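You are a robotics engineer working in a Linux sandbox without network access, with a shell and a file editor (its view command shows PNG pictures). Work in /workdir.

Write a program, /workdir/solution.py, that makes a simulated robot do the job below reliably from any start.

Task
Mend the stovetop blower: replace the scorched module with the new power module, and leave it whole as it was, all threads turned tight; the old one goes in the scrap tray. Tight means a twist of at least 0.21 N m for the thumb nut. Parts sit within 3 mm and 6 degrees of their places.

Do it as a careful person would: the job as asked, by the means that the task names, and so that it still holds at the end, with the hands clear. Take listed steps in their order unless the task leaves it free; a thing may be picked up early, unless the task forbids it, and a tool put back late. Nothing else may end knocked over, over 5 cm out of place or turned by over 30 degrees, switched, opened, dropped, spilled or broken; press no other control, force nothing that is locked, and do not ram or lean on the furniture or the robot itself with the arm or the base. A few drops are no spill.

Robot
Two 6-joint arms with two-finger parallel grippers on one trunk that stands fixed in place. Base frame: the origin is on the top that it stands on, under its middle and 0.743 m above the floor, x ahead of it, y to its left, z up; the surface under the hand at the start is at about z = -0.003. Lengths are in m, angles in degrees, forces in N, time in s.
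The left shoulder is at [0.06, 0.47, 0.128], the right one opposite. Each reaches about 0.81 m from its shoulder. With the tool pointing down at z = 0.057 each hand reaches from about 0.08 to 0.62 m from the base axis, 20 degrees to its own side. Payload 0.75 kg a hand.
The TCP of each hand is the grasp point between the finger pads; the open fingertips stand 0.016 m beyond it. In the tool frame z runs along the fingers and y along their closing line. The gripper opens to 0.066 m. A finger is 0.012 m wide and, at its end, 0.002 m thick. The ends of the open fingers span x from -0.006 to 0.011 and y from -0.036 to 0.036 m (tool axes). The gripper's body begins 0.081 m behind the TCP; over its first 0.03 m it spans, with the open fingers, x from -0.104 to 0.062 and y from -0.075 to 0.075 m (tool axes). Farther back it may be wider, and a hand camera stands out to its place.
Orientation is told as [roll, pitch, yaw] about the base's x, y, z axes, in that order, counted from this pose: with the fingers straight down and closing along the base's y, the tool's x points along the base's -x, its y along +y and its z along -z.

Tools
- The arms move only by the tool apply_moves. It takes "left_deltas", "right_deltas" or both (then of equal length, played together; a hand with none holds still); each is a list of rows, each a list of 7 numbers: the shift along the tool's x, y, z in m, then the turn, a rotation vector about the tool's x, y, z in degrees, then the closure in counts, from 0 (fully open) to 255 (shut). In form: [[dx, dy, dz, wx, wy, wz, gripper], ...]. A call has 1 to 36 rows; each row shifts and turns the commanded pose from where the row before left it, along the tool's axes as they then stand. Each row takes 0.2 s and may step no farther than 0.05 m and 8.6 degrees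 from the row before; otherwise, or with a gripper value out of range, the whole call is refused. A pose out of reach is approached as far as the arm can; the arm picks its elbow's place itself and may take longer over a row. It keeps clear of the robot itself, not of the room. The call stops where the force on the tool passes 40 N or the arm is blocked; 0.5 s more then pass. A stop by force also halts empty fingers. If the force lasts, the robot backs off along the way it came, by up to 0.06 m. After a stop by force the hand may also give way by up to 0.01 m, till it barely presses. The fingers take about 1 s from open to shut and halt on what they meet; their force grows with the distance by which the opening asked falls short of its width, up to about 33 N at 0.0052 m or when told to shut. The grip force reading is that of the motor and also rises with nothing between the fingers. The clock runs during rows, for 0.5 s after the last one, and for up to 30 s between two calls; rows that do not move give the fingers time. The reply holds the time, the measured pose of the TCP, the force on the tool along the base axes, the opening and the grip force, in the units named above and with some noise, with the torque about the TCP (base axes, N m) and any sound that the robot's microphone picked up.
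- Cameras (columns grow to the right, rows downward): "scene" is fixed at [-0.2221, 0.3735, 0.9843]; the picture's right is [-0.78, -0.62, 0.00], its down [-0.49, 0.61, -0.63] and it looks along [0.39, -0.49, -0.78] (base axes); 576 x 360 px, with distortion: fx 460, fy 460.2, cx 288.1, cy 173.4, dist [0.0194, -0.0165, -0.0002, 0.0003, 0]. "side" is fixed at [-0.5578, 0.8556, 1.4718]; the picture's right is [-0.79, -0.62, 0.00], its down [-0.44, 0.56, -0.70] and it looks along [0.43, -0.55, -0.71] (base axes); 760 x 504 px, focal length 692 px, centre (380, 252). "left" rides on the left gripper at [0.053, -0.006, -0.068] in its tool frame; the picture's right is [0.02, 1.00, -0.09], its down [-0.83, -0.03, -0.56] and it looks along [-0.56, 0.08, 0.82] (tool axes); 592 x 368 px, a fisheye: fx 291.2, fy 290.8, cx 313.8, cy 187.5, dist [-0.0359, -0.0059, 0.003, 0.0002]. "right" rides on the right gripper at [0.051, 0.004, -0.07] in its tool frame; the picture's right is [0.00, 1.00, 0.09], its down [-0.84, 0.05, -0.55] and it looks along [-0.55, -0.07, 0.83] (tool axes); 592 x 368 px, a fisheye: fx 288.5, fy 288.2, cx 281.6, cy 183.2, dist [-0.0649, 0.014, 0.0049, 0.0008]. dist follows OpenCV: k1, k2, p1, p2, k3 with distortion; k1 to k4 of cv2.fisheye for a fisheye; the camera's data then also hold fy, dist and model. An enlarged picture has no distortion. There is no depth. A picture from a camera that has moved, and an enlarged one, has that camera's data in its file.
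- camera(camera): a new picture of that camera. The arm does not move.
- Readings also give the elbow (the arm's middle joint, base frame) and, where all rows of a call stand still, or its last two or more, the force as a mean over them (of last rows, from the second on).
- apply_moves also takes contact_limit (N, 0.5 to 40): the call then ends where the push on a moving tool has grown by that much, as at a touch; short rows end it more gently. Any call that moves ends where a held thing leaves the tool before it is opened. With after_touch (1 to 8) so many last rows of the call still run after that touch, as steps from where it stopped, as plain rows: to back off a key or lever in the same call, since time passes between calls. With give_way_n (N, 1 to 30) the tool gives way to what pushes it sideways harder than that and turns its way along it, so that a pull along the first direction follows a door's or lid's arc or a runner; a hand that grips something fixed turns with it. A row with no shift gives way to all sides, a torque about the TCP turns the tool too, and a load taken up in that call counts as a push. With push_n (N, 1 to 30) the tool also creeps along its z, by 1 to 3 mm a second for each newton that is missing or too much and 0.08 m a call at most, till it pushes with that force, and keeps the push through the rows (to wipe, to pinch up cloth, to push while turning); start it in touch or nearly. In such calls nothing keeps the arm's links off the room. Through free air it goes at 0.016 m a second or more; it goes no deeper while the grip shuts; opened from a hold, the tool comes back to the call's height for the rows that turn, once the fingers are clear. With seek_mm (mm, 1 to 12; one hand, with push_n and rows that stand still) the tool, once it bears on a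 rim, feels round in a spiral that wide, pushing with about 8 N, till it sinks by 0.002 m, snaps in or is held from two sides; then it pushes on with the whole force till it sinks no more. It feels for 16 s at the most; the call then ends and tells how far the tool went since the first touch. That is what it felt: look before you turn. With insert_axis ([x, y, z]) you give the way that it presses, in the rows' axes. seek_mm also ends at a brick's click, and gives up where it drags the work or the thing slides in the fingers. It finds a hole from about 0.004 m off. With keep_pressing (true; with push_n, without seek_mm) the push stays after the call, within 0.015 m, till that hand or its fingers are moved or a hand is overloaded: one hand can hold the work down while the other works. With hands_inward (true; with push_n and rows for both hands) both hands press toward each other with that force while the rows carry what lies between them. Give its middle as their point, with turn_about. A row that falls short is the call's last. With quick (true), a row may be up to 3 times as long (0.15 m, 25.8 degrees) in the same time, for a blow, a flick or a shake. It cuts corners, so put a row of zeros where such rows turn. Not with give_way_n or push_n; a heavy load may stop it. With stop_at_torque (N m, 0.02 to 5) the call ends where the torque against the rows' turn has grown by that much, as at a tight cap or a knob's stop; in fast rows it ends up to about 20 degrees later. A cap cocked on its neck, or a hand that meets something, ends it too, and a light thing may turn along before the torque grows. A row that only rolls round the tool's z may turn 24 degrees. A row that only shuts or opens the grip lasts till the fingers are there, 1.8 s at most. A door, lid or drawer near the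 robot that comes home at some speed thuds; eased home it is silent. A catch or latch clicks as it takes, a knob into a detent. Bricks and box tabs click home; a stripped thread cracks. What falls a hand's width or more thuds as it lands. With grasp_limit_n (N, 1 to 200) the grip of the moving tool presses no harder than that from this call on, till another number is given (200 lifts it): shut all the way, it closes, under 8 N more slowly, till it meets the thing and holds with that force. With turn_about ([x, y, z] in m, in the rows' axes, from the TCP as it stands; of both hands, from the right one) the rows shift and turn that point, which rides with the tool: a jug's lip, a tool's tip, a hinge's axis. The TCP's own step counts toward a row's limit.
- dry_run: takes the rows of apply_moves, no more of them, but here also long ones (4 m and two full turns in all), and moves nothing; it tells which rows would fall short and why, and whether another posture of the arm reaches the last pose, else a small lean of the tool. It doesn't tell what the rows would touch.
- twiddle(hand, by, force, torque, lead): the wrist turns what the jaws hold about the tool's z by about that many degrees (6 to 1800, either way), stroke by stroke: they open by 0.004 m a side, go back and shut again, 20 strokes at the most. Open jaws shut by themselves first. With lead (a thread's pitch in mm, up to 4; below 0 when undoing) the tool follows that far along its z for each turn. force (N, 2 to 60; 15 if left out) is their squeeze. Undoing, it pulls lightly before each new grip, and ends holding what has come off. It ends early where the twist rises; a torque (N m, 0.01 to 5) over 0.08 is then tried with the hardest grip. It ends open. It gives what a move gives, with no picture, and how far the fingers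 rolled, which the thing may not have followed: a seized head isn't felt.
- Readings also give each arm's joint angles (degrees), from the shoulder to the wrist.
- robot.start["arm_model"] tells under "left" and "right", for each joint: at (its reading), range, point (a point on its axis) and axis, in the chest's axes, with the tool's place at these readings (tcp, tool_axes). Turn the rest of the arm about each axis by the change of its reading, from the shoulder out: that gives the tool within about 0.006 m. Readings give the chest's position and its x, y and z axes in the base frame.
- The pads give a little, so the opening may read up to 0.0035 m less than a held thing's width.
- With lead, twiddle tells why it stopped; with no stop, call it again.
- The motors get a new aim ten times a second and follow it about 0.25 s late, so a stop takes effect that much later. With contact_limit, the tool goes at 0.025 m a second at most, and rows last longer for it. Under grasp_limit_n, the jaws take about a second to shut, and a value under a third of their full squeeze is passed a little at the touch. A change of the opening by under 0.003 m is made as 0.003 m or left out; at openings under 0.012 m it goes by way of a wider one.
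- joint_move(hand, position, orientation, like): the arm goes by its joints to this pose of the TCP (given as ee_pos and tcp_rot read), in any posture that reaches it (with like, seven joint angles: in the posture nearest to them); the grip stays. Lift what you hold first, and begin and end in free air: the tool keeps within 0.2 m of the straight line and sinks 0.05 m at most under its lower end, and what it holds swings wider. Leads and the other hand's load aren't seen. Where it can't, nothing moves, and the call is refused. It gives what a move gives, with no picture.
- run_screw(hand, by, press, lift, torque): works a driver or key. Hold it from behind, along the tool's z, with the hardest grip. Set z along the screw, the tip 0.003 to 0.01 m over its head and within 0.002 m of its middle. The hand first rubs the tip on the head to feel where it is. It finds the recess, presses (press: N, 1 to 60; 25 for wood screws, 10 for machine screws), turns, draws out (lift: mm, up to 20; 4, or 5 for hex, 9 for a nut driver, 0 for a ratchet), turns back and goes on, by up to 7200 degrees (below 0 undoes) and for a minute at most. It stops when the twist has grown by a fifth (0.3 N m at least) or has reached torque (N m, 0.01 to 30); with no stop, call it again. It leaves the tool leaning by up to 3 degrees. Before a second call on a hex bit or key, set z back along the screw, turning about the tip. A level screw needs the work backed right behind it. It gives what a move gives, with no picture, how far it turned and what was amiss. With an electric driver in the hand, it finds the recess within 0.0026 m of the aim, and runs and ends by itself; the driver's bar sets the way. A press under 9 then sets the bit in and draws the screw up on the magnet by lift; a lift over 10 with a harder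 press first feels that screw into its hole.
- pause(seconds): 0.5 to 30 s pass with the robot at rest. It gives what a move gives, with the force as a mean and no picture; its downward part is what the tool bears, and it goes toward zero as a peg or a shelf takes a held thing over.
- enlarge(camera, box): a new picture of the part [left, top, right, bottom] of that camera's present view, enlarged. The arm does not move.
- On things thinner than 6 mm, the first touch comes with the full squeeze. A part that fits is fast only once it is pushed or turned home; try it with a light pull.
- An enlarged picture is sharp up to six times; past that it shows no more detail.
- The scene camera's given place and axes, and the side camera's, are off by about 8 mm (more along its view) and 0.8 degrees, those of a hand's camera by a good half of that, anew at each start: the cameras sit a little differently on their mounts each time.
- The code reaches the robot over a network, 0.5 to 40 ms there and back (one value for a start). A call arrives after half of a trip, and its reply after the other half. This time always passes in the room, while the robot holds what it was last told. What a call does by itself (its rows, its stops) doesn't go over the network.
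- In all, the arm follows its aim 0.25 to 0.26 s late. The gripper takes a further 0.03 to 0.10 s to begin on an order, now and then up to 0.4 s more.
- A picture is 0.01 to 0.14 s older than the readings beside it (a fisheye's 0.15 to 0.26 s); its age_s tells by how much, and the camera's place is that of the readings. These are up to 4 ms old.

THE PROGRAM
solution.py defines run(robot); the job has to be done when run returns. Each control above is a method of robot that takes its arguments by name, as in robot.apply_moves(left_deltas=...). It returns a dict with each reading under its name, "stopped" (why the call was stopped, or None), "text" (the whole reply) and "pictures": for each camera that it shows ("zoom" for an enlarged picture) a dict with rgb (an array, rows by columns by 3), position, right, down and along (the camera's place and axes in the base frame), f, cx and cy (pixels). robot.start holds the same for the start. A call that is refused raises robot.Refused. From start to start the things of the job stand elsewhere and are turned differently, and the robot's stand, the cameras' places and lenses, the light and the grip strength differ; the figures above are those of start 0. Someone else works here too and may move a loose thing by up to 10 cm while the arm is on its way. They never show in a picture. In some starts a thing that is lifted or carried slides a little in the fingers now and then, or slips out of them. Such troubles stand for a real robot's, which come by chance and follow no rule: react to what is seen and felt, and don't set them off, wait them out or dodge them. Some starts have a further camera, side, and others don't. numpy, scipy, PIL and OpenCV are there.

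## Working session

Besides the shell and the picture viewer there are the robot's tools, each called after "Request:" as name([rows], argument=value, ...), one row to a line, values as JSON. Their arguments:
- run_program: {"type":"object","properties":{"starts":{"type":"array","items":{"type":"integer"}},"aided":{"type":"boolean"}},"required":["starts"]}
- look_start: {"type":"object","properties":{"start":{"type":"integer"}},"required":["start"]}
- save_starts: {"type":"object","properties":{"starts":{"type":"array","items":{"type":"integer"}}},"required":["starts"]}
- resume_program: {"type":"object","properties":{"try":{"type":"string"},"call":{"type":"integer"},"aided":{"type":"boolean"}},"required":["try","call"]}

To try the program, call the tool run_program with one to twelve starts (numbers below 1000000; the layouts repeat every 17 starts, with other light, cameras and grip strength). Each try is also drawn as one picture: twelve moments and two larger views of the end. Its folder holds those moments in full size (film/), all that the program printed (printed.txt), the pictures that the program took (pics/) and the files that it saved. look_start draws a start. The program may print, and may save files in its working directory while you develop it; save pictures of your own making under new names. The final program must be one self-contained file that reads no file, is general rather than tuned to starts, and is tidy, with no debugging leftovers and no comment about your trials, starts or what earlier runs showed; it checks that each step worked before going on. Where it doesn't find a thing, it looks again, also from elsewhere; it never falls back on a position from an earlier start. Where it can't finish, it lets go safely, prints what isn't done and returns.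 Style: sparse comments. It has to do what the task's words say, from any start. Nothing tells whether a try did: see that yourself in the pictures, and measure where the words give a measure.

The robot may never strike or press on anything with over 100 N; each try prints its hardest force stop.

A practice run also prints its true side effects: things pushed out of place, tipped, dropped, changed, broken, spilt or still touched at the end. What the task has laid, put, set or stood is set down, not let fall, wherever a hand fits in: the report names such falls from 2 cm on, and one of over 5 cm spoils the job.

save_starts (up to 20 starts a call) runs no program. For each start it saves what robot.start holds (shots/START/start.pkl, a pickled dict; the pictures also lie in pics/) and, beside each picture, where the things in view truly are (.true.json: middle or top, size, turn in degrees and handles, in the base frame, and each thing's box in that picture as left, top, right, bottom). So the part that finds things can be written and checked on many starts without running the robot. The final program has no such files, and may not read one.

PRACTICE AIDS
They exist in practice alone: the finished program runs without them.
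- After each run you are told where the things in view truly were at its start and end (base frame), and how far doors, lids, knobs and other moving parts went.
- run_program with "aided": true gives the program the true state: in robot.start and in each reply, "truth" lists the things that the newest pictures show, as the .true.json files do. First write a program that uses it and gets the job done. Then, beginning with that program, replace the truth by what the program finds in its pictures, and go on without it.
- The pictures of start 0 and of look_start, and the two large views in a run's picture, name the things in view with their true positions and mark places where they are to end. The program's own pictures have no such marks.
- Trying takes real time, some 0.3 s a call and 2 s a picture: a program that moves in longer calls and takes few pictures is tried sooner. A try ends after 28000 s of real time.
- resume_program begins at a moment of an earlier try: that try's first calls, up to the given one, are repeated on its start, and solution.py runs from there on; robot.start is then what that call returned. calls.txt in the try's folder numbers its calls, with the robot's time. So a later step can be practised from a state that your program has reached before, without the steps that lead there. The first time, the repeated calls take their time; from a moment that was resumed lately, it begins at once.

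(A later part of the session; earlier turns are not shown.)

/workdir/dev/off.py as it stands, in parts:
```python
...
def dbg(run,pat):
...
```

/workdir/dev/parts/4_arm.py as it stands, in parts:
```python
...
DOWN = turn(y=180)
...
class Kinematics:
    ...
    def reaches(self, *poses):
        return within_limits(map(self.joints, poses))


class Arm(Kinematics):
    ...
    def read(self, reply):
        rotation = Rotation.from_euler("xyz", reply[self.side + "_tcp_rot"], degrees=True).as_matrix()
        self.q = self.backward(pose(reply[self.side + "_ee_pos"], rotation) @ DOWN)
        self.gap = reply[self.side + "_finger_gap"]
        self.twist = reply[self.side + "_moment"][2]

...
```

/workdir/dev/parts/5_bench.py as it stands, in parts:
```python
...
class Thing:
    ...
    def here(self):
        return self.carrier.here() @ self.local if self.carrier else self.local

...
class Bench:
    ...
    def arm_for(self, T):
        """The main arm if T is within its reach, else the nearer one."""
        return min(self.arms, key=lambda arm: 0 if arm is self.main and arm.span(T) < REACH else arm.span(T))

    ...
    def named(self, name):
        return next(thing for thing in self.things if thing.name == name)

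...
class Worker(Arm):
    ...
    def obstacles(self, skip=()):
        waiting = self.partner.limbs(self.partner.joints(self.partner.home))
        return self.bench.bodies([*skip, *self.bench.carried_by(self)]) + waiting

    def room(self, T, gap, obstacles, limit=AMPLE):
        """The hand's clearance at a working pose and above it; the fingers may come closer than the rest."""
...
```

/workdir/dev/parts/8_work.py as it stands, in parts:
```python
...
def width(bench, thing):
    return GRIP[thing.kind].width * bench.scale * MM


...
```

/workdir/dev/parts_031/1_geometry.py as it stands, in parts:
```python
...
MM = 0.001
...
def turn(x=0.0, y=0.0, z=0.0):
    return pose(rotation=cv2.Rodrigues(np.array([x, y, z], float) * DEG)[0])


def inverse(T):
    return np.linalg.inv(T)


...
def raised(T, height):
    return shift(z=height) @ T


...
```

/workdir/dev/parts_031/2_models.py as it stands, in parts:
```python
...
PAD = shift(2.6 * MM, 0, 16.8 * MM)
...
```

Request:
run_program(starts=[120,121,122,124,125,126,127,128,129,131,133,135])

```text
start 120: the program ran to its end; ended at 2110 s after 1000 calls; force stops 0; side effects: none; picture: runs/032_start120/film.png
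truly, at the start (base frame, m): blower foot middle [0.257, -0.101, 0.076], turned -91.0 degrees; power module middle [0.273, 0.095, -0.001], turned 111.0 degrees; copper plate middle [0.257, -0.101, 0.093], turned -91.0 degrees; heat sink middle [0.257, -0.101, 0.117], turned -91.0 degrees; motor bracket middle [0.243, -0.101, 0.158], turned -91.0 degrees; propeller middle [0.212, -0.1, 0.164], turned -91.0 degrees; thumb nut middle [0.259, -0.048, 0.155], turned -61.0 degrees; thumb nut middle [0.256, -0.154, 0.154], turned -91.0 degrees; scorched module middle [0.257, -0.101, 0.082], turned -91.0 degrees; scrap top [0.218, -0.299, -0.004], turned -89.0 degrees; leaflet middle [0.481, 0.306, 0.118], turned -78.0 degrees; scrap tray middle [0.218, -0.299, 0.004], turned -89.0 degrees
truly, at the end (base frame, m): blower foot middle [0.253, -0.098, 0.076], turned -86.0 degrees; power module middle [0.253, -0.097, 0.082], turned 5.0 degrees; copper plate middle [0.253, -0.097, 0.093], turned -85.0 degrees; heat sink middle [0.253, -0.097, 0.117], turned -85.0 degrees; motor bracket middle [0.239, -0.099, 0.158], turned -85.0 degrees; propeller middle [0.208, -0.102, 0.164], turned -85.0 degrees; thumb nut middle [0.249, -0.045, 0.154], turned -85.0 degrees; thumb nut middle [0.257, -0.151, 0.154], turned -53.0 degrees; scorched module middle [0.218, -0.305, 0.003], turned 0.0 degrees; scrap top [0.218, -0.299, -0.004], turned -89.0 degrees; scrap tray middle [0.218, -0.299, 0.004], turned -89.0 degrees; leaflet middle [0.481, 0.306, 0.118], turned -78.0 degrees
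Mishap: the power module isn't home in its seat
The blower is mended, and the scorched module is in the scrap tray.
1000 calls 1945 s

start 121: the program ran to its end; ended at 2057 s after 1009 calls; force stops 0; side effects: none; picture: runs/032_start121/film.png
truly, at the start (base frame, m): blower foot middle [0.135, -0.053, 0.081], turned -68.0 degrees; power module middle [0.151, 0.073, 0.002], turned -180.0 degrees; copper plate middle [0.135, -0.053, 0.097], turned -68.0 degrees; heat sink middle [0.135, -0.053, 0.122], turned -68.0 degrees; motor bracket middle [0.122, -0.058, 0.164], turned -68.0 degrees; propeller middle [0.092, -0.07, 0.17], turned -68.0 degrees; thumb nut middle [0.115, -0.003, 0.161], turned -135.0 degrees; thumb nut middle [0.155, -0.104, 0.162], turned 54.0 degrees; scorched module middle [0.135, -0.053, 0.087], turned -68.0 degrees; scrap top [0.136, -0.288, 0.0], turned -87.0 degrees; leaflet middle [0.446, 0.212, 0.12], turned -99.0 degrees; scrap tray middle [0.136, -0.288, 0.008], turned -87.0 degrees
truly, at the end (base frame, m): blower foot middle [0.129, -0.05, 0.081], turned -66.0 degrees; power module middle [0.129, -0.049, 0.087], turned -156.0 degrees; copper plate middle [0.128, -0.05, 0.097], turned -66.0 degrees; heat sink middle [0.128, -0.05, 0.122], turned -66.0 degrees; motor bracket middle [0.116, -0.055, 0.164], turned -66.0 degrees; propeller middle [0.087, -0.068, 0.17], turned -66.0 degrees; thumb nut middle [0.107, 0.0, 0.16], turned -51.0 degrees; thumb nut middle [0.151, -0.099, 0.16], turned 70.0 degrees; scorched module middle [0.134, -0.291, 0.006], turned -177.0 degrees; scrap top [0.136, -0.288, 0.0], turned -87.0 degrees; scrap tray middle [0.136, -0.288, 0.008], turned -87.0 degrees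; leaflet middle [0.446, 0.212, 0.12], turned -99.0 degrees
The blower is mended, and the scorched module is in the scrap tray.
1009 calls 2023 s

start 122: the program ran to its end; ended at 2306 s after 1094 calls; force stops 0; side effects: none; picture: runs/032_start122/film.png
truly, at the start (base frame, m): blower foot middle [0.248, 0.117, 0.078], turned -110.0 degrees; power module middle [0.112, 0.013, 0.0], turned 177.0 degrees; copper plate middle [0.248, 0.117, 0.095], turned -110.0 degrees; heat sink middle [0.248, 0.117, 0.119], turned -110.0 degrees; motor bracket middle [0.235, 0.122, 0.161], turned -110.0 degrees; propeller middle [0.205, 0.133, 0.167], turned -110.0 degrees; thumb nut middle [0.266, 0.168, 0.157], turned 0.0 degrees; thumb nut middle [0.229, 0.067, 0.156], turned -110.0 degrees; scorched module middle [0.248, 0.117, 0.084], turned -110.0 degrees; scrap top [0.051, -0.173, -0.002], turned -88.0 degrees; leaflet middle [0.466, 0.385, 0.132], turned -84.0 degrees
truly, at the end (base frame, m): blower foot middle [0.248, 0.118, 0.078], turned -113.0 degrees; power module middle [0.248, 0.118, 0.084], turned 67.0 degrees; copper plate middle [0.248, 0.119, 0.095], turned -113.0 degrees; heat sink middle [0.248, 0.119, 0.119], turned -113.0 degrees; motor bracket middle [0.235, 0.123, 0.161], turned -113.0 degrees; propeller middle [0.206, 0.136, 0.167], turned -113.0 degrees; thumb nut middle [0.269, 0.168, 0.157], turned 130.0 degrees; thumb nut middle [0.227, 0.069, 0.156], turned 27.0 degrees; scorched module middle [0.054, -0.173, 0.004], turned 92.0 degrees; scrap top [0.051, -0.173, -0.002], turned -88.0 degrees; leaflet middle [0.466, 0.385, 0.132], turned -84.0 degrees
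The blower is mended, and the scorched module is in the scrap tray.
1094 calls 2280 s

start 124: the program ran to its end; ended at 4217 s after 2689 calls; force stops 0; side effects: none; picture: runs/032_start124/film.png
truly, at the start (base frame, m): blower foot middle [0.2, 0.204, 0.074], turned -121.0 degrees; power module middle [0.098, -0.159, -0.001], turned -124.0 degrees; copper plate middle [0.2, 0.204, 0.09], turned -121.0 degrees; heat sink middle [0.2, 0.204, 0.114], turned -121.0 degrees; motor bracket middle [0.188, 0.211, 0.153], turned -121.0 degrees; propeller middle [0.162, 0.227, 0.159], turned -121.0 degrees; thumb nut middle [0.226, 0.249, 0.151], turned -158.0 degrees; thumb nut middle [0.173, 0.16, 0.151], turned -180.0 degrees; scorched module middle [0.2, 0.204, 0.08], turned -121.0 degrees; scrap top [0.155, -0.021, -0.003], turned -62.0 degrees; leaflet middle [0.447, 0.245, 0.127], turned -97.0 degrees
truly, at the end (base frame, m): blower foot middle [0.196, 0.209, 0.074], turned -122.0 degrees; power module middle [0.197, 0.21, 0.08], turned -122.0 degrees; copper plate middle [0.197, 0.21, 0.09], turned -122.0 degrees; heat sink middle [0.197, 0.21, 0.114], turned -122.0 degrees; motor bracket middle [0.185, 0.217, 0.153], turned -122.0 degrees; propeller middle [0.159, 0.233, 0.159], turned -122.0 degrees; thumb nut middle [0.224, 0.253, 0.149], turned -7.0 degrees; thumb nut middle [0.169, 0.165, 0.149], turned -144.0 degrees; scorched module middle [0.154, -0.016, 0.003], turned 28.0 degrees; scrap top [0.155, -0.021, -0.003], turned -62.0 degrees; leaflet middle [0.447, 0.245, 0.127], turned -97.0 degrees
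Mishap: the nuts don't come tight
The blower is mended, and the scorched module is in the scrap tray.
2689 calls 3927 s

start 125: the program ran to its end; ended at 1035 s after 456 calls; force stops 0; side effects: none; picture: runs/032_start125/film.png
truly, at the start (base frame, m): blower foot middle [0.285, 0.029, 0.07], turned -86.0 degrees; power module middle [0.08, 0.072, 0.0], turned 7.0 degrees; copper plate middle [0.285, 0.029, 0.086], turned -86.0 degrees; heat sink middle [0.285, 0.029, 0.108], turned -86.0 degrees; motor bracket middle [0.273, 0.028, 0.146], turned -86.0 degrees; propeller middle [0.244, 0.026, 0.151], turned -86.0 degrees; thumb nut middle [0.282, 0.078, 0.142], turned -86.0 degrees; thumb nut middle [0.289, -0.02, 0.143], turned -161.0 degrees; scrap top [0.147, -0.274, -0.002], turned -79.0 degrees; leaflet middle [0.462, 0.165, 0.121], turned -95.0 degrees; scrap tray middle [0.147, -0.274, 0.006], turned -79.0 degrees
truly, at the end (base frame, m): blower foot middle [0.291, 0.028, 0.07], turned -82.0 degrees; power module middle [0.291, 0.028, 0.076], turned -82.0 degrees; copper plate middle [0.291, 0.029, 0.086], turned -82.0 degrees; heat sink middle [0.243, 0.215, 0.013], turned -11.0 degrees; motor bracket middle [0.166, 0.163, 0.026], turned -30.0 degrees; propeller middle [0.157, 0.148, 0.05], turned -30.0 degrees; thumb nut middle [0.005, 0.121, 0.001], turned 72.0 degrees; thumb nut middle [0.223, -0.103, 0.001], turned 167.0 degrees; scorched module middle [0.145, -0.276, 0.004], turned 12.0 degrees; scrap top [0.147, -0.274, -0.002], turned -79.0 degrees; leaflet middle [0.462, 0.165, 0.121], turned -95.0 degrees; scrap tray middle [0.147, -0.274, 0.006], turned -79.0 degrees
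Mishap: stopped in row 12 (left hand): the held thing left the tool; the commanded pose is now the measured one
CRASHED at 456 TypeError("can't multiply sequence by non-int of type 'numpy.bool'")

start 126: the program ran to its end; ended at 3850 s after 2263 calls; force stops 0; side effects: none; picture: runs/032_start126/film.png
truly, at the start (base frame, m): blower foot middle [0.199, 0.185, 0.067], turned -107.0 degrees; power module middle [0.172, -0.008, -0.003], turned -82.0 degrees; copper plate middle [0.199, 0.185, 0.082], turned -107.0 degrees; heat sink middle [0.199, 0.185, 0.105], turned -107.0 degrees; motor bracket middle [0.187, 0.188, 0.142], turned -107.0 degrees; propeller middle [0.159, 0.197, 0.148], turned -107.0 degrees; thumb nut middle [0.213, 0.231, 0.14], turned 102.0 degrees; thumb nut middle [0.185, 0.138, 0.138], turned -107.0 degrees; scorched module middle [0.199, 0.185, 0.073], turned -107.0 degrees; scrap top [0.223, -0.11, -0.005], turned 130.0 degrees; leaflet middle [0.398, 0.236, 0.123], turned -94.0 degrees
truly, at the end (base frame, m): blower foot middle [0.219, 0.17, 0.067], turned -117.0 degrees; power module middle [0.219, 0.169, 0.073], turned -27.0 degrees; copper plate middle [0.219, 0.169, 0.082], turned -117.0 degrees; heat sink middle [0.219, 0.17, 0.105], turned -117.0 degrees; motor bracket middle [0.208, 0.175, 0.142], turned -117.0 degrees; propeller middle [0.182, 0.188, 0.148], turned -117.0 degrees; thumb nut middle [0.241, 0.213, 0.138], turned 1.0 degrees; thumb nut middle [0.197, 0.126, 0.138], turned 130.0 degrees; scorched module middle [0.22, -0.112, 0.001], turned -51.0 degrees; scrap top [0.223, -0.11, -0.005], turned 130.0 degrees; leaflet middle [0.398, 0.236, 0.123], turned -94.0 degrees
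Mishap: the nuts don't come tight
The blower is mended, and the scorched module is in the scrap tray.
2263 calls 3672 s

start 127: the program ran to its end; ended at 2029 s after 1019 calls; force stops 0; side effects: none; picture: runs/032_start127/film.png
truly, at the start (base frame, m): blower foot middle [0.132, 0.002, 0.068], turned -72.0 degrees; power module middle [0.04, -0.147, -0.004], turned -155.0 degrees; copper plate middle [0.132, 0.002, 0.084], turned -72.0 degrees; heat sink middle [0.132, 0.002, 0.107], turned -72.0 degrees; motor bracket middle [0.12, -0.002, 0.145], turned -72.0 degrees; propeller middle [0.092, -0.012, 0.15], turned -72.0 degrees; thumb nut middle [0.117, 0.049, 0.141], turned 54.0 degrees; thumb nut middle [0.148, -0.046, 0.142], turned 105.0 degrees; scorched module middle [0.132, 0.002, 0.074], turned -72.0 degrees; scrap top [0.22, -0.119, -0.006], turned 24.0 degrees; scrap tray middle [0.22, -0.119, 0.002], turned 24.0 degrees; leaflet middle [0.362, 0.297, 0.133], turned -78.0 degrees
truly, at the end (base frame, m): blower foot middle [0.121, -0.004, 0.068], turned -71.0 degrees; power module middle [0.121, -0.004, 0.074], turned 108.0 degrees; copper plate middle [0.121, -0.004, 0.084], turned -72.0 degrees; heat sink middle [0.12, -0.005, 0.107], turned -71.0 degrees; motor bracket middle [0.109, -0.008, 0.145], turned -71.0 degrees; propeller middle [0.081, -0.018, 0.15], turned -71.0 degrees; thumb nut middle [0.137, -0.051, 0.141], turned -85.0 degrees; thumb nut middle [0.105, 0.043, 0.141], turned -27.0 degrees; scorched module middle [0.218, -0.119, 0.0], turned -66.0 degrees; scrap top [0.22, -0.119, -0.006], turned 24.0 degrees; leaflet middle [0.362, 0.297, 0.133], turned -78.0 degrees
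Mishap: the hand doesn't fit where it has to go
Mishap: the hand doesn't fit where it has to go
The blower is mended, and the scorched module is in the scrap tray.
1019 calls 1934 s

start 128: the program ran to its end; ended at 1959 s after 899 calls; force stops 0; side effects: none; picture: runs/032_start128/film.png
truly, at the start (base frame, m): blower foot middle [0.136, -0.013, 0.077], turned -100.0 degrees; power module middle [0.043, -0.113, 0.002], turned -159.0 degrees; copper plate middle [0.136, -0.013, 0.093], turned -100.0 degrees; heat sink middle [0.136, -0.013, 0.117], turned -100.0 degrees; motor bracket middle [0.123, -0.01, 0.157], turned -100.0 degrees; propeller middle [0.093, -0.005, 0.163], turned -100.0 degrees; thumb nut middle [0.146, 0.038, 0.155], turned -116.0 degrees; thumb nut middle [0.127, -0.064, 0.153], turned -100.0 degrees; scrap top [0.222, -0.257, 0.0], turned -89.0 degrees; scrap tray middle [0.222, -0.257, 0.008], turned -89.0 degrees; leaflet middle [0.326, 0.369, 0.12], turned -76.0 degrees
truly, at the end (base frame, m): blower foot middle [0.143, 0.006, 0.077], turned -94.0 degrees; power module middle [0.143, 0.006, 0.083], turned -4.0 degrees; copper plate middle [0.143, 0.006, 0.093], turned -93.0 degrees; heat sink middle [0.143, 0.006, 0.117], turned -93.0 degrees; motor bracket middle [0.13, 0.007, 0.157], turned -94.0 degrees; propeller middle [0.099, 0.009, 0.163], turned -94.0 degrees; thumb nut middle [0.146, 0.058, 0.153], turned 18.0 degrees; thumb nut middle [0.14, -0.046, 0.153], turned -63.0 degrees; scorched module middle [0.219, -0.259, 0.006], turned 1.0 degrees; scrap top [0.222, -0.257, 0.0], turned -89.0 degrees; leaflet middle [0.326, 0.369, 0.12], turned -76.0 degrees; scrap tray middle [0.222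, -0.257, 0.008], turned -89.0 degrees
The blower is mended, and the scorched module is in the scrap tray.
899 calls 1843 s

start 129: the program ran to its end; ended at 1959 s after 999 calls; force stops 0; side effects: none; picture: runs/032_start129/film.png
truly, at the start (base frame, m): blower foot middle [0.131, 0.097, 0.071], turned -32.0 degrees; power module middle [0.106, -0.274, 0.004], turned 159.0 degrees; copper plate middle [0.131, 0.097, 0.085], turned -32.0 degrees; heat sink middle [0.131, 0.097, 0.107], turned -32.0 degrees; motor bracket middle [0.125, 0.087, 0.142], turned -32.0 degrees; propeller middle [0.11, 0.063, 0.147], turned -32.0 degrees; thumb nut middle [0.092, 0.122, 0.14], turned 25.0 degrees; thumb nut middle [0.17, 0.072, 0.14], turned -42.0 degrees; scorched module middle [0.131, 0.097, 0.076], turned -32.0 degrees; scrap top [0.254, -0.13, 0.002], turned 128.0 degrees; leaflet middle [0.421, 0.205, 0.123], turned -103.0 degrees
truly, at the end (base frame, m): blower foot middle [0.133, 0.092, 0.071], turned -48.0 degrees; power module middle [0.134, 0.092, 0.076], turned 42.0 degrees; copper plate middle [0.133, 0.091, 0.085], turned -48.0 degrees; heat sink middle [0.134, 0.092, 0.107], turned -48.0 degrees; motor bracket middle [0.124, 0.083, 0.142], turned -48.0 degrees; propeller middle [0.104, 0.065, 0.147], turned -48.0 degrees; thumb nut middle [0.103, 0.126, 0.139], turned 170.0 degrees; thumb nut middle [0.164, 0.057, 0.139], turned -107.0 degrees; scorched module middle [0.249, -0.136, 0.008], turned -142.0 degrees; scrap top [0.254, -0.13, 0.002], turned 128.0 degrees; leaflet middle [0.421, 0.205, 0.123], turned -103.0 degrees
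The blower is mended, and the scorched module is in the scrap tray.
999 calls 1875 s

start 131: the program ran to its end; ended at 1675 s after 838 calls; force stops 0; side effects: none; picture: runs/032_start131/film.png
truly, at the start (base frame, m): blower foot middle [0.092, -0.126, 0.072], turned -137.0 degrees; power module middle [0.207, -0.093, 0.004], turned -137.0 degrees; copper plate middle [0.092, -0.126, 0.087], turned -137.0 degrees; heat sink middle [0.092, -0.126, 0.108], turned -137.0 degrees; motor bracket middle [0.084, -0.117, 0.144], turned -137.0 degrees; propeller middle [0.065, -0.097, 0.15], turned -137.0 degrees; thumb nut middle [0.126, -0.094, 0.141], turned -137.0 degrees; thumb nut middle [0.058, -0.159, 0.141], turned 100.0 degrees; scorched module middle [0.092, -0.126, 0.077], turned -137.0 degrees; scrap top [0.237, -0.335, 0.003], turned -92.0 degrees; leaflet middle [0.39, 0.294, 0.133], turned -91.0 degrees; scrap tray middle [0.237, -0.335, 0.011], turned -92.0 degrees
truly, at the end (base frame, m): blower foot middle [0.096, -0.123, 0.072], turned -153.0 degrees; power module middle [0.096, -0.123, 0.078], turned 27.0 degrees; copper plate middle [0.096, -0.124, 0.087], turned -153.0 degrees; heat sink middle [0.096, -0.124, 0.108], turned -153.0 degrees; motor bracket middle [0.09, -0.113, 0.144], turned -153.0 degrees; propeller middle [0.078, -0.088, 0.15], turned -153.0 degrees; thumb nut middle [0.138, -0.102, 0.141], turned -140.0 degrees; thumb nut middle [0.054, -0.144, 0.14], turned 70.0 degrees; scorched module middle [0.233, -0.335, 0.008], turned 178.0 degrees; scrap top [0.237, -0.335, 0.003], turned -92.0 degrees; leaflet middle [0.39, 0.294, 0.133], turned -91.0 degrees; scrap tray middle [0.237, -0.335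, 0.011], turned -92.0 degrees
The blower is mended, and the scorched module is in the scrap tray.
838 calls 1735 s

start 133: the program ran to its end; ended at 2272 s after 1115 calls; force stops 0; side effects: none; picture: runs/032_start133/film.png
truly, at the start (base frame, m): blower foot middle [0.083, 0.171, 0.07], turned -122.0 degrees; power module middle [0.204, -0.013, 0.003], turned -113.0 degrees; copper plate middle [0.083, 0.171, 0.085], turned -122.0 degrees; heat sink middle [0.083, 0.171, 0.107], turned -122.0 degrees; motor bracket middle [0.073, 0.177, 0.143], turned -122.0 degrees; propeller middle [0.049, 0.192, 0.148], turned -122.0 degrees; thumb nut middle [0.108, 0.21, 0.139], turned -122.0 degrees; thumb nut middle [0.059, 0.131, 0.141], turned -42.0 degrees; scrap top [0.158, -0.248, 0.001], turned -89.0 degrees; leaflet middle [0.382, 0.276, 0.14], turned -96.0 degrees; scrap tray middle [0.158, -0.248, 0.009], turned -89.0 degrees
truly, at the end (base frame, m): blower foot middle [0.088, 0.178, 0.07], turned -126.0 degrees; power module middle [0.088, 0.178, 0.076], turned 55.0 degrees; heat sink middle [0.088, 0.178, 0.107], turned -125.0 degrees; motor bracket middle [0.078, 0.184, 0.143], turned -125.0 degrees; propeller middle [0.055, 0.201, 0.148], turned -125.0 degrees; thumb nut middle [0.115, 0.216, 0.139], turned 21.0 degrees; thumb nut middle [0.06, 0.139, 0.139], turned -19.0 degrees; scorched module middle [0.157, -0.254, 0.007], turned -179.0 degrees; scrap top [0.158, -0.248, 0.001], turned -89.0 degrees; leaflet middle [0.382, 0.276, 0.14], turned -96.0 degrees; scrap tray middle [0.158, -0.248, 0.009], turned -89.0 degrees
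Mishap: there is no clear way for the arm
Mishap: there is no clear way for the arm
Mishap: there is no clear way for the arm
The blower is mended, and the scorched module is in the scrap tray.
1115 calls 2346 s

start 135: the program ran to its end; ended at 2064 s after 1032 calls; force stops 0; side effects: none; picture: runs/032_start135/film.png
truly, at the start (base frame, m): blower foot middle [0.161, 0.017, 0.072], turned -108.0 degrees; power module middle [0.199, 0.189, 0.005], turned -54.0 degrees; copper plate middle [0.161, 0.017, 0.087], turned -108.0 degrees; heat sink middle [0.161, 0.017, 0.109], turned -108.0 degrees; motor bracket middle [0.149, 0.02, 0.145], turned -107.0 degrees; propeller middle [0.122, 0.029, 0.15], turned -107.0 degrees; thumb nut middle [0.175, 0.061, 0.142], turned -11.0 degrees; thumb nut middle [0.147, -0.028, 0.141], turned -108.0 degrees; scorched module middle [0.161, 0.017, 0.078], turned -108.0 degrees; scrap top [0.09, -0.226, 0.003], turned -23.0 degrees; leaflet middle [0.446, 0.29, 0.139], turned -86.0 degrees; scrap tray middle [0.09, -0.226, 0.011], turned -23.0 degrees
truly, at the end (base frame, m): blower foot middle [0.166, 0.026, 0.072], turned -113.0 degrees; power module middle [0.166, 0.026, 0.078], turned -23.0 degrees; copper plate middle [0.166, 0.026, 0.087], turned -112.0 degrees; heat sink middle [0.166, 0.027, 0.109], turned -113.0 degrees; motor bracket middle [0.155, 0.031, 0.145], turned -112.0 degrees; propeller middle [0.129, 0.042, 0.15], turned -112.0 degrees; thumb nut middle [0.184, 0.07, 0.141], turned 134.0 degrees; thumb nut middle [0.148, -0.017, 0.141], turned 75.0 degrees; scorched module middle [0.089, -0.226, 0.008], turned 66.0 degrees; scrap top [0.09, -0.226, 0.003], turned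 -23.0 degrees; leaflet middle [0.446, 0.29, 0.139], turned -86.0 degrees; scrap tray middle [0.09, -0.226, 0.011], turned -23.0 degrees
The blower is mended, and the scorched module is in the scrap tray.
1032 calls 2030 s
```

```bash
cd /workdir && cp solution.py dev/sol_032.py; cat tw; ./tw '032_start12[46]' | cut -c1-1500 | head -20
```

```text
#!/usr/bin/env python3
# tw RUNGLOB : compact view of nut work
import sys,glob,re,numpy as np
for d in sorted(glob.glob('/workdir/runs/'+sys.argv[1])):
    print('##',d.split('start')[1],end='');on=False
    for l in open(d+'/log.txt'):
        w=l.replace('[',' ').replace(']',' ').split()
        if len(w)<2: continue
        if w[1]=='=====':
            on=w[2] in('tighten','run_down') or (len(sys.argv)>2 and 'nut' in w)
            if on: print('\n'+w[0],*w[2:4],end=': ')
        if not on: continue
        if w[1]=='step': print('%d'%round(100*(0.225*float(w[3])+float(w[4])/10)/2),end=' ')
        if w[1]=='misfit': print('<%s>'%w[-4],end=' ')
        if w[1]=='look' and w[2]=='blower' and (abs(float(w[-1]))>2 or max(abs(float(w[-6])),abs(float(w[-5])))>3): print('(%d,%d,%d°)'%tuple(round(float(w[k])) for k in(-6,-5,-1)),end=' ')
        if w[1]=='snug': print('=%s%s\n  '%(w[2][0],w[-1]),end=' ')
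        if w[1]=='pull': print('PULL',*w[2:],end=' ')
        if w[1] in('!!','AGAIN'): print('{'+w[0],l.split(None,1)[1].strip()[:70]+'}',end=' ')
    print()
## 124
634 tighten 1494: <1.5> 7 6 5 9 <1.0> 3 3 7 7 <1.0> 5 7 4 7 <0.8> 6 4 7 2 <0.7> =f0
   <0.5> 6 7 <0.9> 10 6 <0.9> 8 6 <0.8> 5 8 <0.7> 9 5 <0.5> 6 1 <0.3> 8 6 <0.2> =s0
   <0.5> 5 3 5 8 <0.6> 5 6 4 7 <1.0> 8 1 9 4 <0.4> 3 4 6 5 <0.4> =f0
   <-0.0> 10 8 <0.2> 4 5 <0.1> 5 9 <0.1> 14 23 <0.3> 12 38 34 42 <-0.1> =s1
   <-0.5> 14 18 16 20 21 <-0.1> 2 27 30 29 28 32 31 32 30 <-0.2> 5 12 39 29 36 40 46 <0.3> =f1
   <-0.4> 32 25 19 12 17 36 <0.2> 35 24 12 5 38 43 <-0.2> =s1
   <-0.4> 45 <-0.1> =f2
   <-0.0> 30 25 20 9 13 37 <0.1> 30 23 21 2 37 <0.2> 31 28 19 10 36 <0.2> 29 28 21 4 38 <0.2> 35 30 22 14 30 36 <0.3> 32 26 12 -15 38 <0.0> 28 25 17 14 31 33 <0.3> =s0
   <-0.3> 48 <-0.3> =f2
   <-0.2> 35 29 21 12 26 33 <-0.0> 29 26 17 7 34 <-0.1> 31 27 12 2 32 <0.1> 28 26 14 17 33 <-0.0> 37 25 21 4 12 34 <0.2> 36 24 20 14 23 35 <0.0> 34 27 22 10 34 <0.0> =s0
   <-0.4> 49 <-0.2> =f2
   <-0.0> 34 24 16 8 35 <0.2> 31 27 20 2 33 <-0.0> 39 22 22 11 -3 32 <0.1> 29 24 14 21 36 <0.1> 34 25 24 8 30 <-0.0> 36 27 21 4 19 30 <0.0> 32 22 18 -8 33 <-0.1> =s0
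   <-0.2> 43 <-0.1> =f2
   <-0.2> 33 24 16 -3 32 <-0.0> 38 23 21 7 4 38 <0.2> 34 26 16 11 34 36 <0.3> 32 30 15 2 30 <0.2> 30 29 8 6 35 <0.1> 35 28 22 6 25 30 <0.1> 34 20 15 7 29 <0.0> =s0
   <-0.3> 45 <-0.3> =f2
   <0.0> 36 28 19 7 11 34 <0.4> 33 26 16 7 30 <-0.0> 38 28 18 14 5 29 <0.1> 34 29 16 8 27 <0.1> 30 22 13 15 39 <0.2> 27 27 18 8 21 29 <0.0> 33 29 19 0 31 <-0.0> =s0
   <-0.2> 47 <-0.3> =f2
   <0.0> 36 25 16 9 22 28 <-0.1> 31 23 17 2 30 <0.2> 34 24 15 7 31 26 <-0.0> 34 24 17 5 31 <0.0> 39 26 19 9 -1 29 <0.1> 36 24 12 10 14 31 <0.1> 35 25 16 12 24 29 <0.2> =s0
   <-0.3> 47 <-0.3> =f2
```

```bash
cd /workdir && ./tw '032_start124' | tail -7 | cut -c1-300; ./tw '032_start126' | cut -c1-260 | (head -12; echo; tail -6); awk '$1>=860 && $1<=890' runs/032_start124/log.txt | grep -v moved | cut -c1-100
```

```text
   <-0.5> 3 17 44 <-0.4> =f2
   <0.0> 36 28 20 4 26 29 <0.4> 36 26 24 8 6 27 <0.2> 29 26 10 21 28 <-0.2> 29 18 14 24 31 <0.1> 29 23 16 10 32 <0.4> 34 29 19 14 24 <0.3> 30 20 8 31 28 <0.1> =s0
   <-0.5> 1 16 48 <-0.5> =f2
   <-0.1> 37 38 24 14 7 10 56 <0.3> =s1
   <-0.3> 4 4 46 <-0.4> =f2
   <0.2> 42 37 31 <-0.1> =s2
   
## 126
669 tighten 1656: <1.0> 2 13 10 <0.8> 9 7 8 <0.5> 4 10 12 <0.8> 4 8 7 <0.5> 7 14 -2 <0.6> =f0
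   <1.4> 5 2 <1.4> 7 6 <1.3> 5 3 <1.2> 9 5 <1.1> 10 4 <0.9> 6 5 <0.7> 1 9 <0.6> =s0
   <0.4> 5 7 2 <0.3> 5 7 12 <0.0> 2 10 2 <0.4> 5 6 11 <0.3> 12 6 7 <-0.5> =f0
   <1.0> 10 10 <0.9> 11 4 <0.7> 5 3 <0.7> 8 4 <0.7> 5 5 <0.5> 10 5 <0.4> 8 7 <0.3> =s0
   <-0.3> 9 7 6 <-0.4> 14 8 9 <-0.3> 6 6 12 <-0.5> 8 7 9 <-0.7> 3 7 10 <-0.6> =f0
   <0.2> 4 8 <0.2> 10 7 <0.0> 6 9 <-0.1> 11 10 <0.0> 22 30 29 <0.1> 26 15 7 29 <-0.2> 27 17 7 11 <-0.3> =s0
   <-0.7> 13 20 20 <-0.9> 19 22 21 16 <-0.9> 24 25 33 25 35 28 <-0.9> 37 41 39 <-0.8> =f1
   <0.0> 26 12 12 16 <-0.2> 23 13 15 <-0.2> 27 16 12 19 <-0.1> 22 10 22 <-0.2> 24 14 20 16 <-0.3> 21 7 22 <0.0> 28 15 -2 23 <-0.1> =s0
   <-0.7> 18 40 42 41 <-0.8> =f2
   <0.3> 30 18 10 16 <0.1> 25 16 9 18 <-0.2> 21 11 17 <-0.0> 20 3 17 <0.1> 23 7 23 <-0.2> 25 12 8 16 <-0.2> 27 11 9 19 <-0.2> =s0
   <-1.1> 21 12 13 43 <-0.7> =f2

864 step -18.99 0.04 0.30 24.10 [-0.5 0.4 -0.5]
865 step -6.59 1.24 2.60 23.90 [-0.5 0.6 -0.7]
866 step 0.47 1.48 2.70 23.90 [-0.4 0.7 -0.7]
867 step 5.47 1.39 2.60 23.90 [-0.3 0.7 -0.7]
868 step 11.37 1.16 3.00 23.90 [-0.3 0.6 -0.8]
869 step 17.65 1.39 3.20 23.90 [-0.1 0.8 -0.8]
870 step 22.65 1.55 2.80 23.90 [-0.1 0.8 -0.8]
871 step 27.65 1.44 3.10 23.90 [0.1 0.8 -0.8]
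872 step 30 1.30 3.10 23.90 [0.1 0.8 -0.8]
875 look blower 0.58 [0.5 0.4 -0.1 0.0 0.0 0.3]
875 misfit first nut 0.63 [0.2 0.4 -0.2 -0.1 0.1 0.0]
875 off centre [-0.2 0.3 -0.6] 34.90
878 step -25.00 0.39 0.20 25.00 [0.3 0.2 -1.3]
879 step -18.09 0.57 1.10 24.10 [0.1 0.4 -1.9]
880 step -9.38 1.72 3.90 23.90 [0.1 0.5 -2.0]
881 step -4.38 1.33 2.90 23.90 [0.2 0.4 -2.1]
882 step 0.62 1.71 3.40 23.90 [0.2 0.5 -2.1]
883 step 5.62 1.73 4.10 23.90 [0.3 0.5 -1.9]
884 step 10.62 2.11 4.50 23.90 [0.2 0.5 -2.0]
887 look blower 0.57 [0.3 -0.2 0.1 -0.1 -0.1 -0.3]
887 misfit first nut 0.65 [0.2 0.2 0.3 -0.0 0.1 0.0]
889 snug first nut 1
890 stroke room 30 15.00 [-67.9 -5.1 108.4 -1.6 78.2 -147.7]
```

```bash
cd /workdir && awk '$1>=940 && $1<=975' runs/032_start124/log.txt | grep -v moved | cut -c1-100; ./tw '032_start126' | cut -c1-260 | tail -6; grep "stroke room" runs/032_start126/log.txt | tail -32 | awk '{printf "%s:%s/%d ",$1,$4,$5}'; echo; n=$(grep -n "snug second" runs/032_start126/log.txt | sed -n 5p | cut -d: -f1); sed -n "$((n-32)),${n}p" runs/032_start126/log.txt | grep -v moved | cut -c1-100
```

```text
941 snug first nut 2
942 stroke room 30 15.00 [-68.0 -5.0 108.4 -1.5 78.3 -147.7]
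944 look blower 0.62 [0.5 -1.0 0.2 -0.1 0.0 0.3]
944 misfit second nut 0.68 [0.1 0.1 -0.0 0.0 -0.0 -0.0]
949 off centre [1.2 0.1 -1.2] 34.90
952 step -10.00 1.32 3.00 25.80 [-0.2 -1.1 -1.6]
953 step -5.00 1.05 2.70 25.60 [-0.1 -1.3 -2.1]
954 step 0.00 0.88 2.00 25.40 [-0.3 -1.4 -2.4]
955 step 5.00 0.43 0.80 25.00 [-0.4 -1.3 -2.8]
956 step 11.28 0.72 1.00 23.90 [-0.6 -1.2 -3.1]
957 step 15 1.73 3.50 23.90 [-0.5 -1.1 -3.3]
960 look blower 0.62 [-0.1 0.1 -0.3 0.0 0.0 -0.1]
960 misfit second nut 0.65 [0.3 0.1 0.1 0.1 -0.0 -0.0]
960 off centre [-0.5 -1.2 -3.0] 34.90
968 step -10.00 1.20 3.30 25.80 [0.1 -1.6 0.2]
969 step -5.00 0.95 2.40 25.60 [-0.3 -1.9 -0.7]
970 step 0.04 1.01 1.90 25.40 [-0.4 -1.8 -0.9]
971 step 7.08 0.31 -0.30 24.60 [-0.6 -2.1 -1.0]
972 step 15 1.68 3.70 23.90 [-0.8 -2.2 -1.2]
975 look blower 0.61 [0.2 0.0 0.0 0.0 -0.0 0.0]
975 misfit second nut 0.67 [0.2 0.1 0.2 0.1 -0.1 -0.0]
975 off centre [-1.0 -2.2 -1.2] 34.90
   <0.0> 24 10 23 <0.1> 28 13 7 25 <-0.1> 31 24 12 5 25 <0.2> 31 22 13 15 18 <-0.0> 21 9 26 <0.0> 33 26 15 4 29 <-0.1> 35 33 20 8 16 27 <0.1> =s0
   <-1.0> 42 36 30 25 15 4 44 <-0.9> =f1
   <0.2> 41 37 25 22 11 18 48 <-0.1> =s1
   <-0.8> 42 <-1.0> =f2
   <0.1> 44 <-0.4> =s2
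   
75:40/110 155:30/70 526:30/70 604:40/110 670:40/110 722:30/10 783:40/110 836:30/10 896:40/110 947:30/15 1029:40/110 1086:30/15 1182:40/110 1202:30/15 1312:40/110 1335:30/15 1446:40/110 1467:30/15 1560:40/110 1582:30/15 1686:40/110 1713:30/15 1813:40/110 1836:30/15 1929:40/110 1955:30/15 2063:40/110 2086:30/15 2181:40/110 2204:40/15 2227:40/110 2246:40/15 
1274 off centre [0.1 -0.3 -2.1] 33.60
1286 step -5.05 1.06 2.60 24.10 [0.2 0.6 -0.7]
1287 step 3.30 0.67 0.80 23.80 [-0.1 -0.1 -1.3]
1288 step 13.31 0.37 0.70 22.70 [-0.1 -0.0 -1.8]
1289 step 15 0.74 1.60 22.70 [0.1 -0.0 -1.9]
1292 look blower 0.61 [0.2 -0.2 -0.0 -0.1 -0.0 -0.0]
1292 misfit second nut 0.72 [-0.0 -0.2 -0.2 -0.1 -0.0 0.0]
1292 off centre [-0.3 -0.1 -1.9] 33.60
1303 step -2.14 1.30 2.50 24.10 [0.2 1.5 -1.8]
1304 step 4.80 0.52 1.00 23.80 [0.2 1.3 -2.3]
1305 step 13.55 0.53 0.60 22.70 [0.3 1.2 -3.0]
1306 step 15 0.92 1.80 22.70 [0.3 1.2 -3.0]
1309 look blower 0.61 [-0.4 0.2 0.0 -0.0 -0.0 -0.0]
1309 misfit second nut 0.71 [-0.0 -0.2 -0.2 -0.1 -0.0 0.0]
1311 snug second nut 0
```

```bash
cd /workdir/dev && cat > t9.py <<'P'
exec(open('off.py').read())
for run in ('032_start124','032_start126','032_start122','032_start129'):
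  f=sorted(glob.glob(f'/workdir/runs/{run}/dbg/*_step.pkl'))[-3].split('/')[-1][:-4]
  for n,J,_ in dbg(run,f):
    b=J.bench
    for nm in('first nut','second nut'):
        nut=b.named(nm);arm=b.arm_for(nut.here());ob=arm.obstacles([nut]);tips=raised(b.foot.here()@nut.seat,5.3*MM)
        for extra in (9,5,1):
            o=[]
            for yaw in range(0,360,5):
                T=tips@turn(z=yaw)@DOWN@inverse(PAD);r=arm.room(T,width(b,nut)+extra*MM,ob)*1e3
                o.append('#' if not arm.reaches(T) else '.' if r<1 else '%x'%int(r))
            print(n[:3],'%.2f'%b.scale,nm[0],extra,''.join(o))
P
python3 t9.py
```

```text
124 1.03 f 9 66554445678999899beed9641........24566544344567####679aedccba98765443455
124 1.03 f 5 77665566789999999beed9641........26777665555667####889aeeedba98766555566
124 1.03 f 1 98877777899999999bddd9641........26898877666789####999addddcba9877666788
124 1.03 s 9 eb84........347bdda75456788877542368bedcbbbc####ccccb96323567888775447ad
124 1.03 s 5 eb84........347bedb85578999999764369bdeddcdc####ddddb973357899999875579c
124 1.03 s 1 db84........347bdda76799999999976468bddddddd####dddcb96457999999998768ac
126 0.97 f 9 55444455678a98679cedca864444444444455554434456####6557adccbba87655443445
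126 0.97 f 5 77665556789aa988aceeca864444444444677776555667####7668adeddcb98876555567
126 0.97 f 1 97887667889aba9abdddca864444444444689998766677####9779bddddcba9877666788
126 0.97 s 9 da7444444444479bcc974334566655421268accbbba####bbbbba85212345666554346ab
126 0.97 s 5 da7444444444479bdb974456788776643268adedccc####dccdca862245678877664469c
126 0.97 s 1 da7444444444479bdc9756789a9988764368acddddd####ddddb985345789aa98876579c
122 1.07 f 9 66554455555555556aeeda62........2455665444445####55557aeedcca97665444455
122 1.07 f 5 87766555555555556aeeda62........2467877665555####55557aeeeedba9876655567
122 1.07 f 1 99986555555555556aeeda62........2488999876555####55557aeeeedcba887766789
122 1.07 s 9 eb85........146aedb85455555555553379bedcccb####ccccdca7434555555555557ad
122 1.07 s 5 eb85........146aeeb96555555555555469ceeeddd####eedeeca7445555555555668ad
122 1.07 s 1 eb85........146aedb87555555555556579beeeeee####eeeedca7555555555555778bd
129 0.93 f 9 554444455678865679cdcca88####65444455554433456678654457bcbba987655443445
129 0.93 f 5 76555556678998778acedca88####65555667765555556789876668bddcb988765555566
129 0.93 f 1 97677777899aa9889ccccca88####7766788987776666789a987679bcccba98777666778
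129 0.93 s 9 da888888888888accb963234455####1.258bccbaaabbccbbbbba852.13445555432369c
129 0.93 s 5 da888888888888accb974346677####32258acdccbcccdcccccb9752234667766653469b
129 0.93 s 1 ca888888888888accb965567899####54358bccccccccccccccba853356789987775569b
```

```bash
cd /workdir && cat > ag <<'P'
#!/bin/bash
# ag RUNGLOB [before] [after]: context of mishaps
for d in /workdir/runs/$1; do grep -q AGAIN $d/log.txt && { echo "## ${d##*start}"; grep -v "moved \|touch\|off centre\|!!" $d/log.txt | grep -B${2:-5} -A${3:-4} AGAIN | cut -c1-110; }; done
P
chmod +x ag; ./ag '032_start12[057]' 5 3; ./ag 032_start133 5 4
```

```text
## 120
387 look blower 0.56 [-1.0 -0.4 1.4 0.0 0.1 -0.0]
389 look power module 0.69 [0.1 -0.3 -0.1 -0.2 -0.2 0.1]
407 mounted power module [-2.3 0.3 2.0 -0.1 0.7 -0.2]
410 look blower 0.54 [1.6 0.6 -1.1 0.0 -0.3 0.8]
410 misfit power module 0.63 [-0.4 -2.0 2.9 -2.6 -1.4 -1.1]
410 AGAIN the power module isn't home in its seat
411 grip power module 7.69
412 grip power module 7.69
414 look power module 0.75 [-1.8 -0.4 0.5 -2.8 2.2 -0.1]
## 125
441 ===== put_on heat sink 1005 900
441 grip heat sink 15.00
442 grip heat sink 15.00
444 look heat sink 0.75 [-0.4 0.2 -0.1 -0.1 -0.1 -0.1]
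452 closed heat sink -0.42 [0.3 0.3 -0.8 -0.0 -0.4 -0.1]
454 AGAIN stopped in row 12 (left hand): the held thing left the tool; the commanded pose is now the measured 
456 Traceback (most recent call last):
  File "solution.py", line 1812, in run
    try: JOB.work();print(REC.n,'calls',int(time.time()-T0),'s')
## 127
532 misfit motor bracket 0.62 [0.0 0.4 0.7 -0.0 0.0 -0.1]
532 ===== put_on second nut 1114 972
532 grip second nut 10.30
533 grip second nut 10.30
536 look second nut 0.03 [18.1 14.3 -0.3 0.0 -0.0 0.0]
541 AGAIN the hand doesn't fit where it has to go
541 grip second nut 10.30
542 grip second nut 10.30
545 look second nut 0.04 [18.1 14.8 0.1 -0.0 0.0 -5.0]
550 AGAIN the hand doesn't fit where it has to go
550 grip second nut 10.30
551 grip second nut 10.30
554 look second nut 0.03 [17.8 15.0 -0.2 0.0 0.0 10.0]
## 133
288 closed scorched module -0.85 [-0.1 0.0 -1.1 -0.0 0.2 0.2]
290 look scorched module 0.70 [0.1 -0.1 -0.1 0.2 -0.0 0.2]
292 look scorched module 0.74 [-0.2 0.1 -0.5 0.3 -0.3 -0.1]
299 look scorched module 0.72 [0.5 -0.5 0.5 -0.0 0.0 0.2]
300 grip scorched module 13.14
300 AGAIN there is no clear way for the arm
301 AGAIN there is no clear way for the arm
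302 AGAIN there is no clear way for the arm
306 confirm scrap tray 0.58 [156.6 -246.5 -2.0]
306 grip scorched module 13.14
307 grip scorched module 13.14
309 look scorched module 0.82 [0.3 1.6 -0.8 -0.4 -0.3 0.2]
```

```bash
cd /workdir && grep -v moved runs/032_start127/log.txt | awk '$1>=536 && $1<=572' | cut -c1-100; awk '$1>=386 && $1<=407' runs/032_start120/log.txt | cut -c1-170; ./sh_ 4 0.55 '120:387,389,410' 
```

```text
536 look second nut 0.03 [18.1 14.3 -0.3 0.0 -0.0 0.0]
541 AGAIN the hand doesn't fit where it has to go
541 grip second nut 10.30
542 grip second nut 10.30
545 look second nut 0.04 [18.1 14.8 0.1 -0.0 0.0 -5.0]
550 AGAIN the hand doesn't fit where it has to go
550 grip second nut 10.30
551 grip second nut 10.30
554 look second nut 0.03 [17.8 15.0 -0.2 0.0 0.0 10.0]
558 confirm second nut 0.68 [-0.3 -221.9 -6.2]
558 grip second nut 10.30
560 look second nut 0.63 [0.5 -1.2 0.0 -0.0 0.0 0.3]
567 closed second nut 0.18 [-0.2 -1.4 0.0 -0.1 0.1 0.5]
569 look second nut 0.74 [0.5 -2.0 -0.1 0.1 -0.3 -0.3]
571 look second nut 0.61 [0.3 0.3 -0.2 0.5 -0.1 -0.0]
572 look blower 0.49 [-0.4 -0.8 0.4 -0.0 0.1 0.2]
386 look power module 0.66 [-0.3 0.2 0.1 -0.1 -0.0 0.0]
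387 look blower 0.56 [-1.0 -0.4 1.4 0.0 0.1 -0.0]
388   moved [0.6 -1.2 -0.0 -0.6 0.6 4.6] [-0.3 -0.0 0.9] [-0.1 1.5 3.6 0.2 -5.1 -0.4] [0.2 0.0 1.9 -1.8 2.1 2.8]
389 look power module 0.69 [0.1 -0.3 -0.1 -0.2 -0.2 0.1]
390   moved [0.7 0.7 -4.4 -0.2 4.3 -0.3] [-0.1 1.0 1.6] [-0.2 -0.9 1.6 0.5 -2.6 -0.8] [0.8 20.4 -2.4 -1.8 5.9 0.6]
391   moved [-1.1 -2.2 4.3 0.2 -2.3 -0.7] [-0.0 -1.6 -0.6] [0.0 0.0 0.0 0.8 0.8 0.8] [-0.2 18.2 1.9 -1.5 -3.4 -4.4]
392   moved [1.0 0.2 -0.5 0.5 2.6 4.6] [-1.1 -0.1 0.0] [0.0 0.0 0.0 0.8 0.8 0.0] [0.7 18.4 1.4 -1.1 0.7 0.2]
393   moved [-0.4 -0.2 0.4 -0.2 0.9 2.7] [0.0 -0.6 -0.1] [0.0 0.0 0.0 0.8 0.8 0.8] [0.4 18.1 1.8 -1.7 0.0 -1.2]
394   moved [-0.0 0.3 0.1 -0.8 -0.4 0.4] [0.3 -0.1 -0.3] [0.0 0.0 0.0 0.8 0.8 0.8] [0.3 18.4 1.9 -2.4 -1.0 -2.5]
395   moved [-0.8 -0.7 1.2 0.5 0.3 2.3] [0.0 -0.8 -0.1] [0.0 1.0 0.0 0.0 0.0 0.0] [-0.4 0.2 3.1 -1.8 -0.7 -0.2]
396   moved [-0.2 2.1 0.1 -0.5 -4.9 -0.4] [1.0 1.2 -1.4] [0.0 0.0 0.0 0.8 0.8 0.8] [-0.6 2.3 3.2 -2.3 -5.6 -3.2]
397   moved [0.0 1.3 0.1 1.1 0.6 3.7] [-0.5 -0.1 -1.0] [0.0 0.0 0.0 0.8 0.8 0.0] [-0.6 3.6 3.3 -0.8 -2.8 0.5]
398   moved [0.6 -0.1 -0.0 -2.0 -0.2 2.7] [0.2 -0.1 0.0] [0.0 0.0 0.0 0.8 0.8 0.8] [0.0 3.5 3.3 -3.6 -3.4 -0.2]
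399   moved [-0.1 2.4 -0.1 3.6 1.8 -1.3] [-1.2 -0.1 -1.7] [0.0 0.3 0.0 0.0 0.0 0.0] [-0.1 3.1 3.2 0.1 -1.6 -1.5]
400   moved [0.1 1.0 -0.3 -2.0 1.4 0.3] [0.2 -0.6 -0.7] [0.0 0.0 0.0 0.8 0.8 0.0] [0.0 4.1 2.9 -4.1 -1.8 -1.2]
401   moved [-1.4 0.0 0.1 1.7 0.6 -2.0] [0.4 -0.4 -0.0] [0.0 0.0 0.0 0.8 0.8 0.0] [-1.4 4.1 2.9 -1.1 -2.3 -3.2]
402   moved [1.4 0.7 -0.9 -5.3 1.4 0.1] [0.4 -0.4 -0.2] [0.0 0.0 0.0 0.8 0.0 0.0] [-0.0 4.8 2.0 -7.5 -0.8 -3.0]
403   moved [0.1 -0.7 1.0 -0.0 -2.8 4.2] [0.2 0.4 0.1] [0.0 0.0 0.0 0.8 0.8 0.0] [0.1 4.2 3.0 -5.2 -5.5 1.2]
404   moved [-0.1 0.6 -1.6 5.0 5.4 0.1] [-1.8 -0.1 0.3] [0.0 0.0 0.0 0.0 0.8 0.8] [-0.0 4.8 1.4 -0.1 1.6 -1.7]
405   moved [-0.2 -5.7 -0.8 0.3 1.0 -0.4] [0.3 0.3 4.5] [0.0 0.7 0.0 0.0 0.0 0.0] [-0.2 -4.0 0.5 0.1 2.6 -2.2]
405 touch 0.50 2.39
406   moved [-0.0 -12.3 -0.3 -0.1 0.1 1.0] [0.6 0.7 9.0] [0.0 1.2 0.0 0.0 0.0 0.0] [-0.3 -10.6 0.2 0.0 2.7 -1.1]
406 touch 0.00 2.39
407 mounted power module [-2.3 0.3 2.0 -0.1 0.7 -0.2]
4
```

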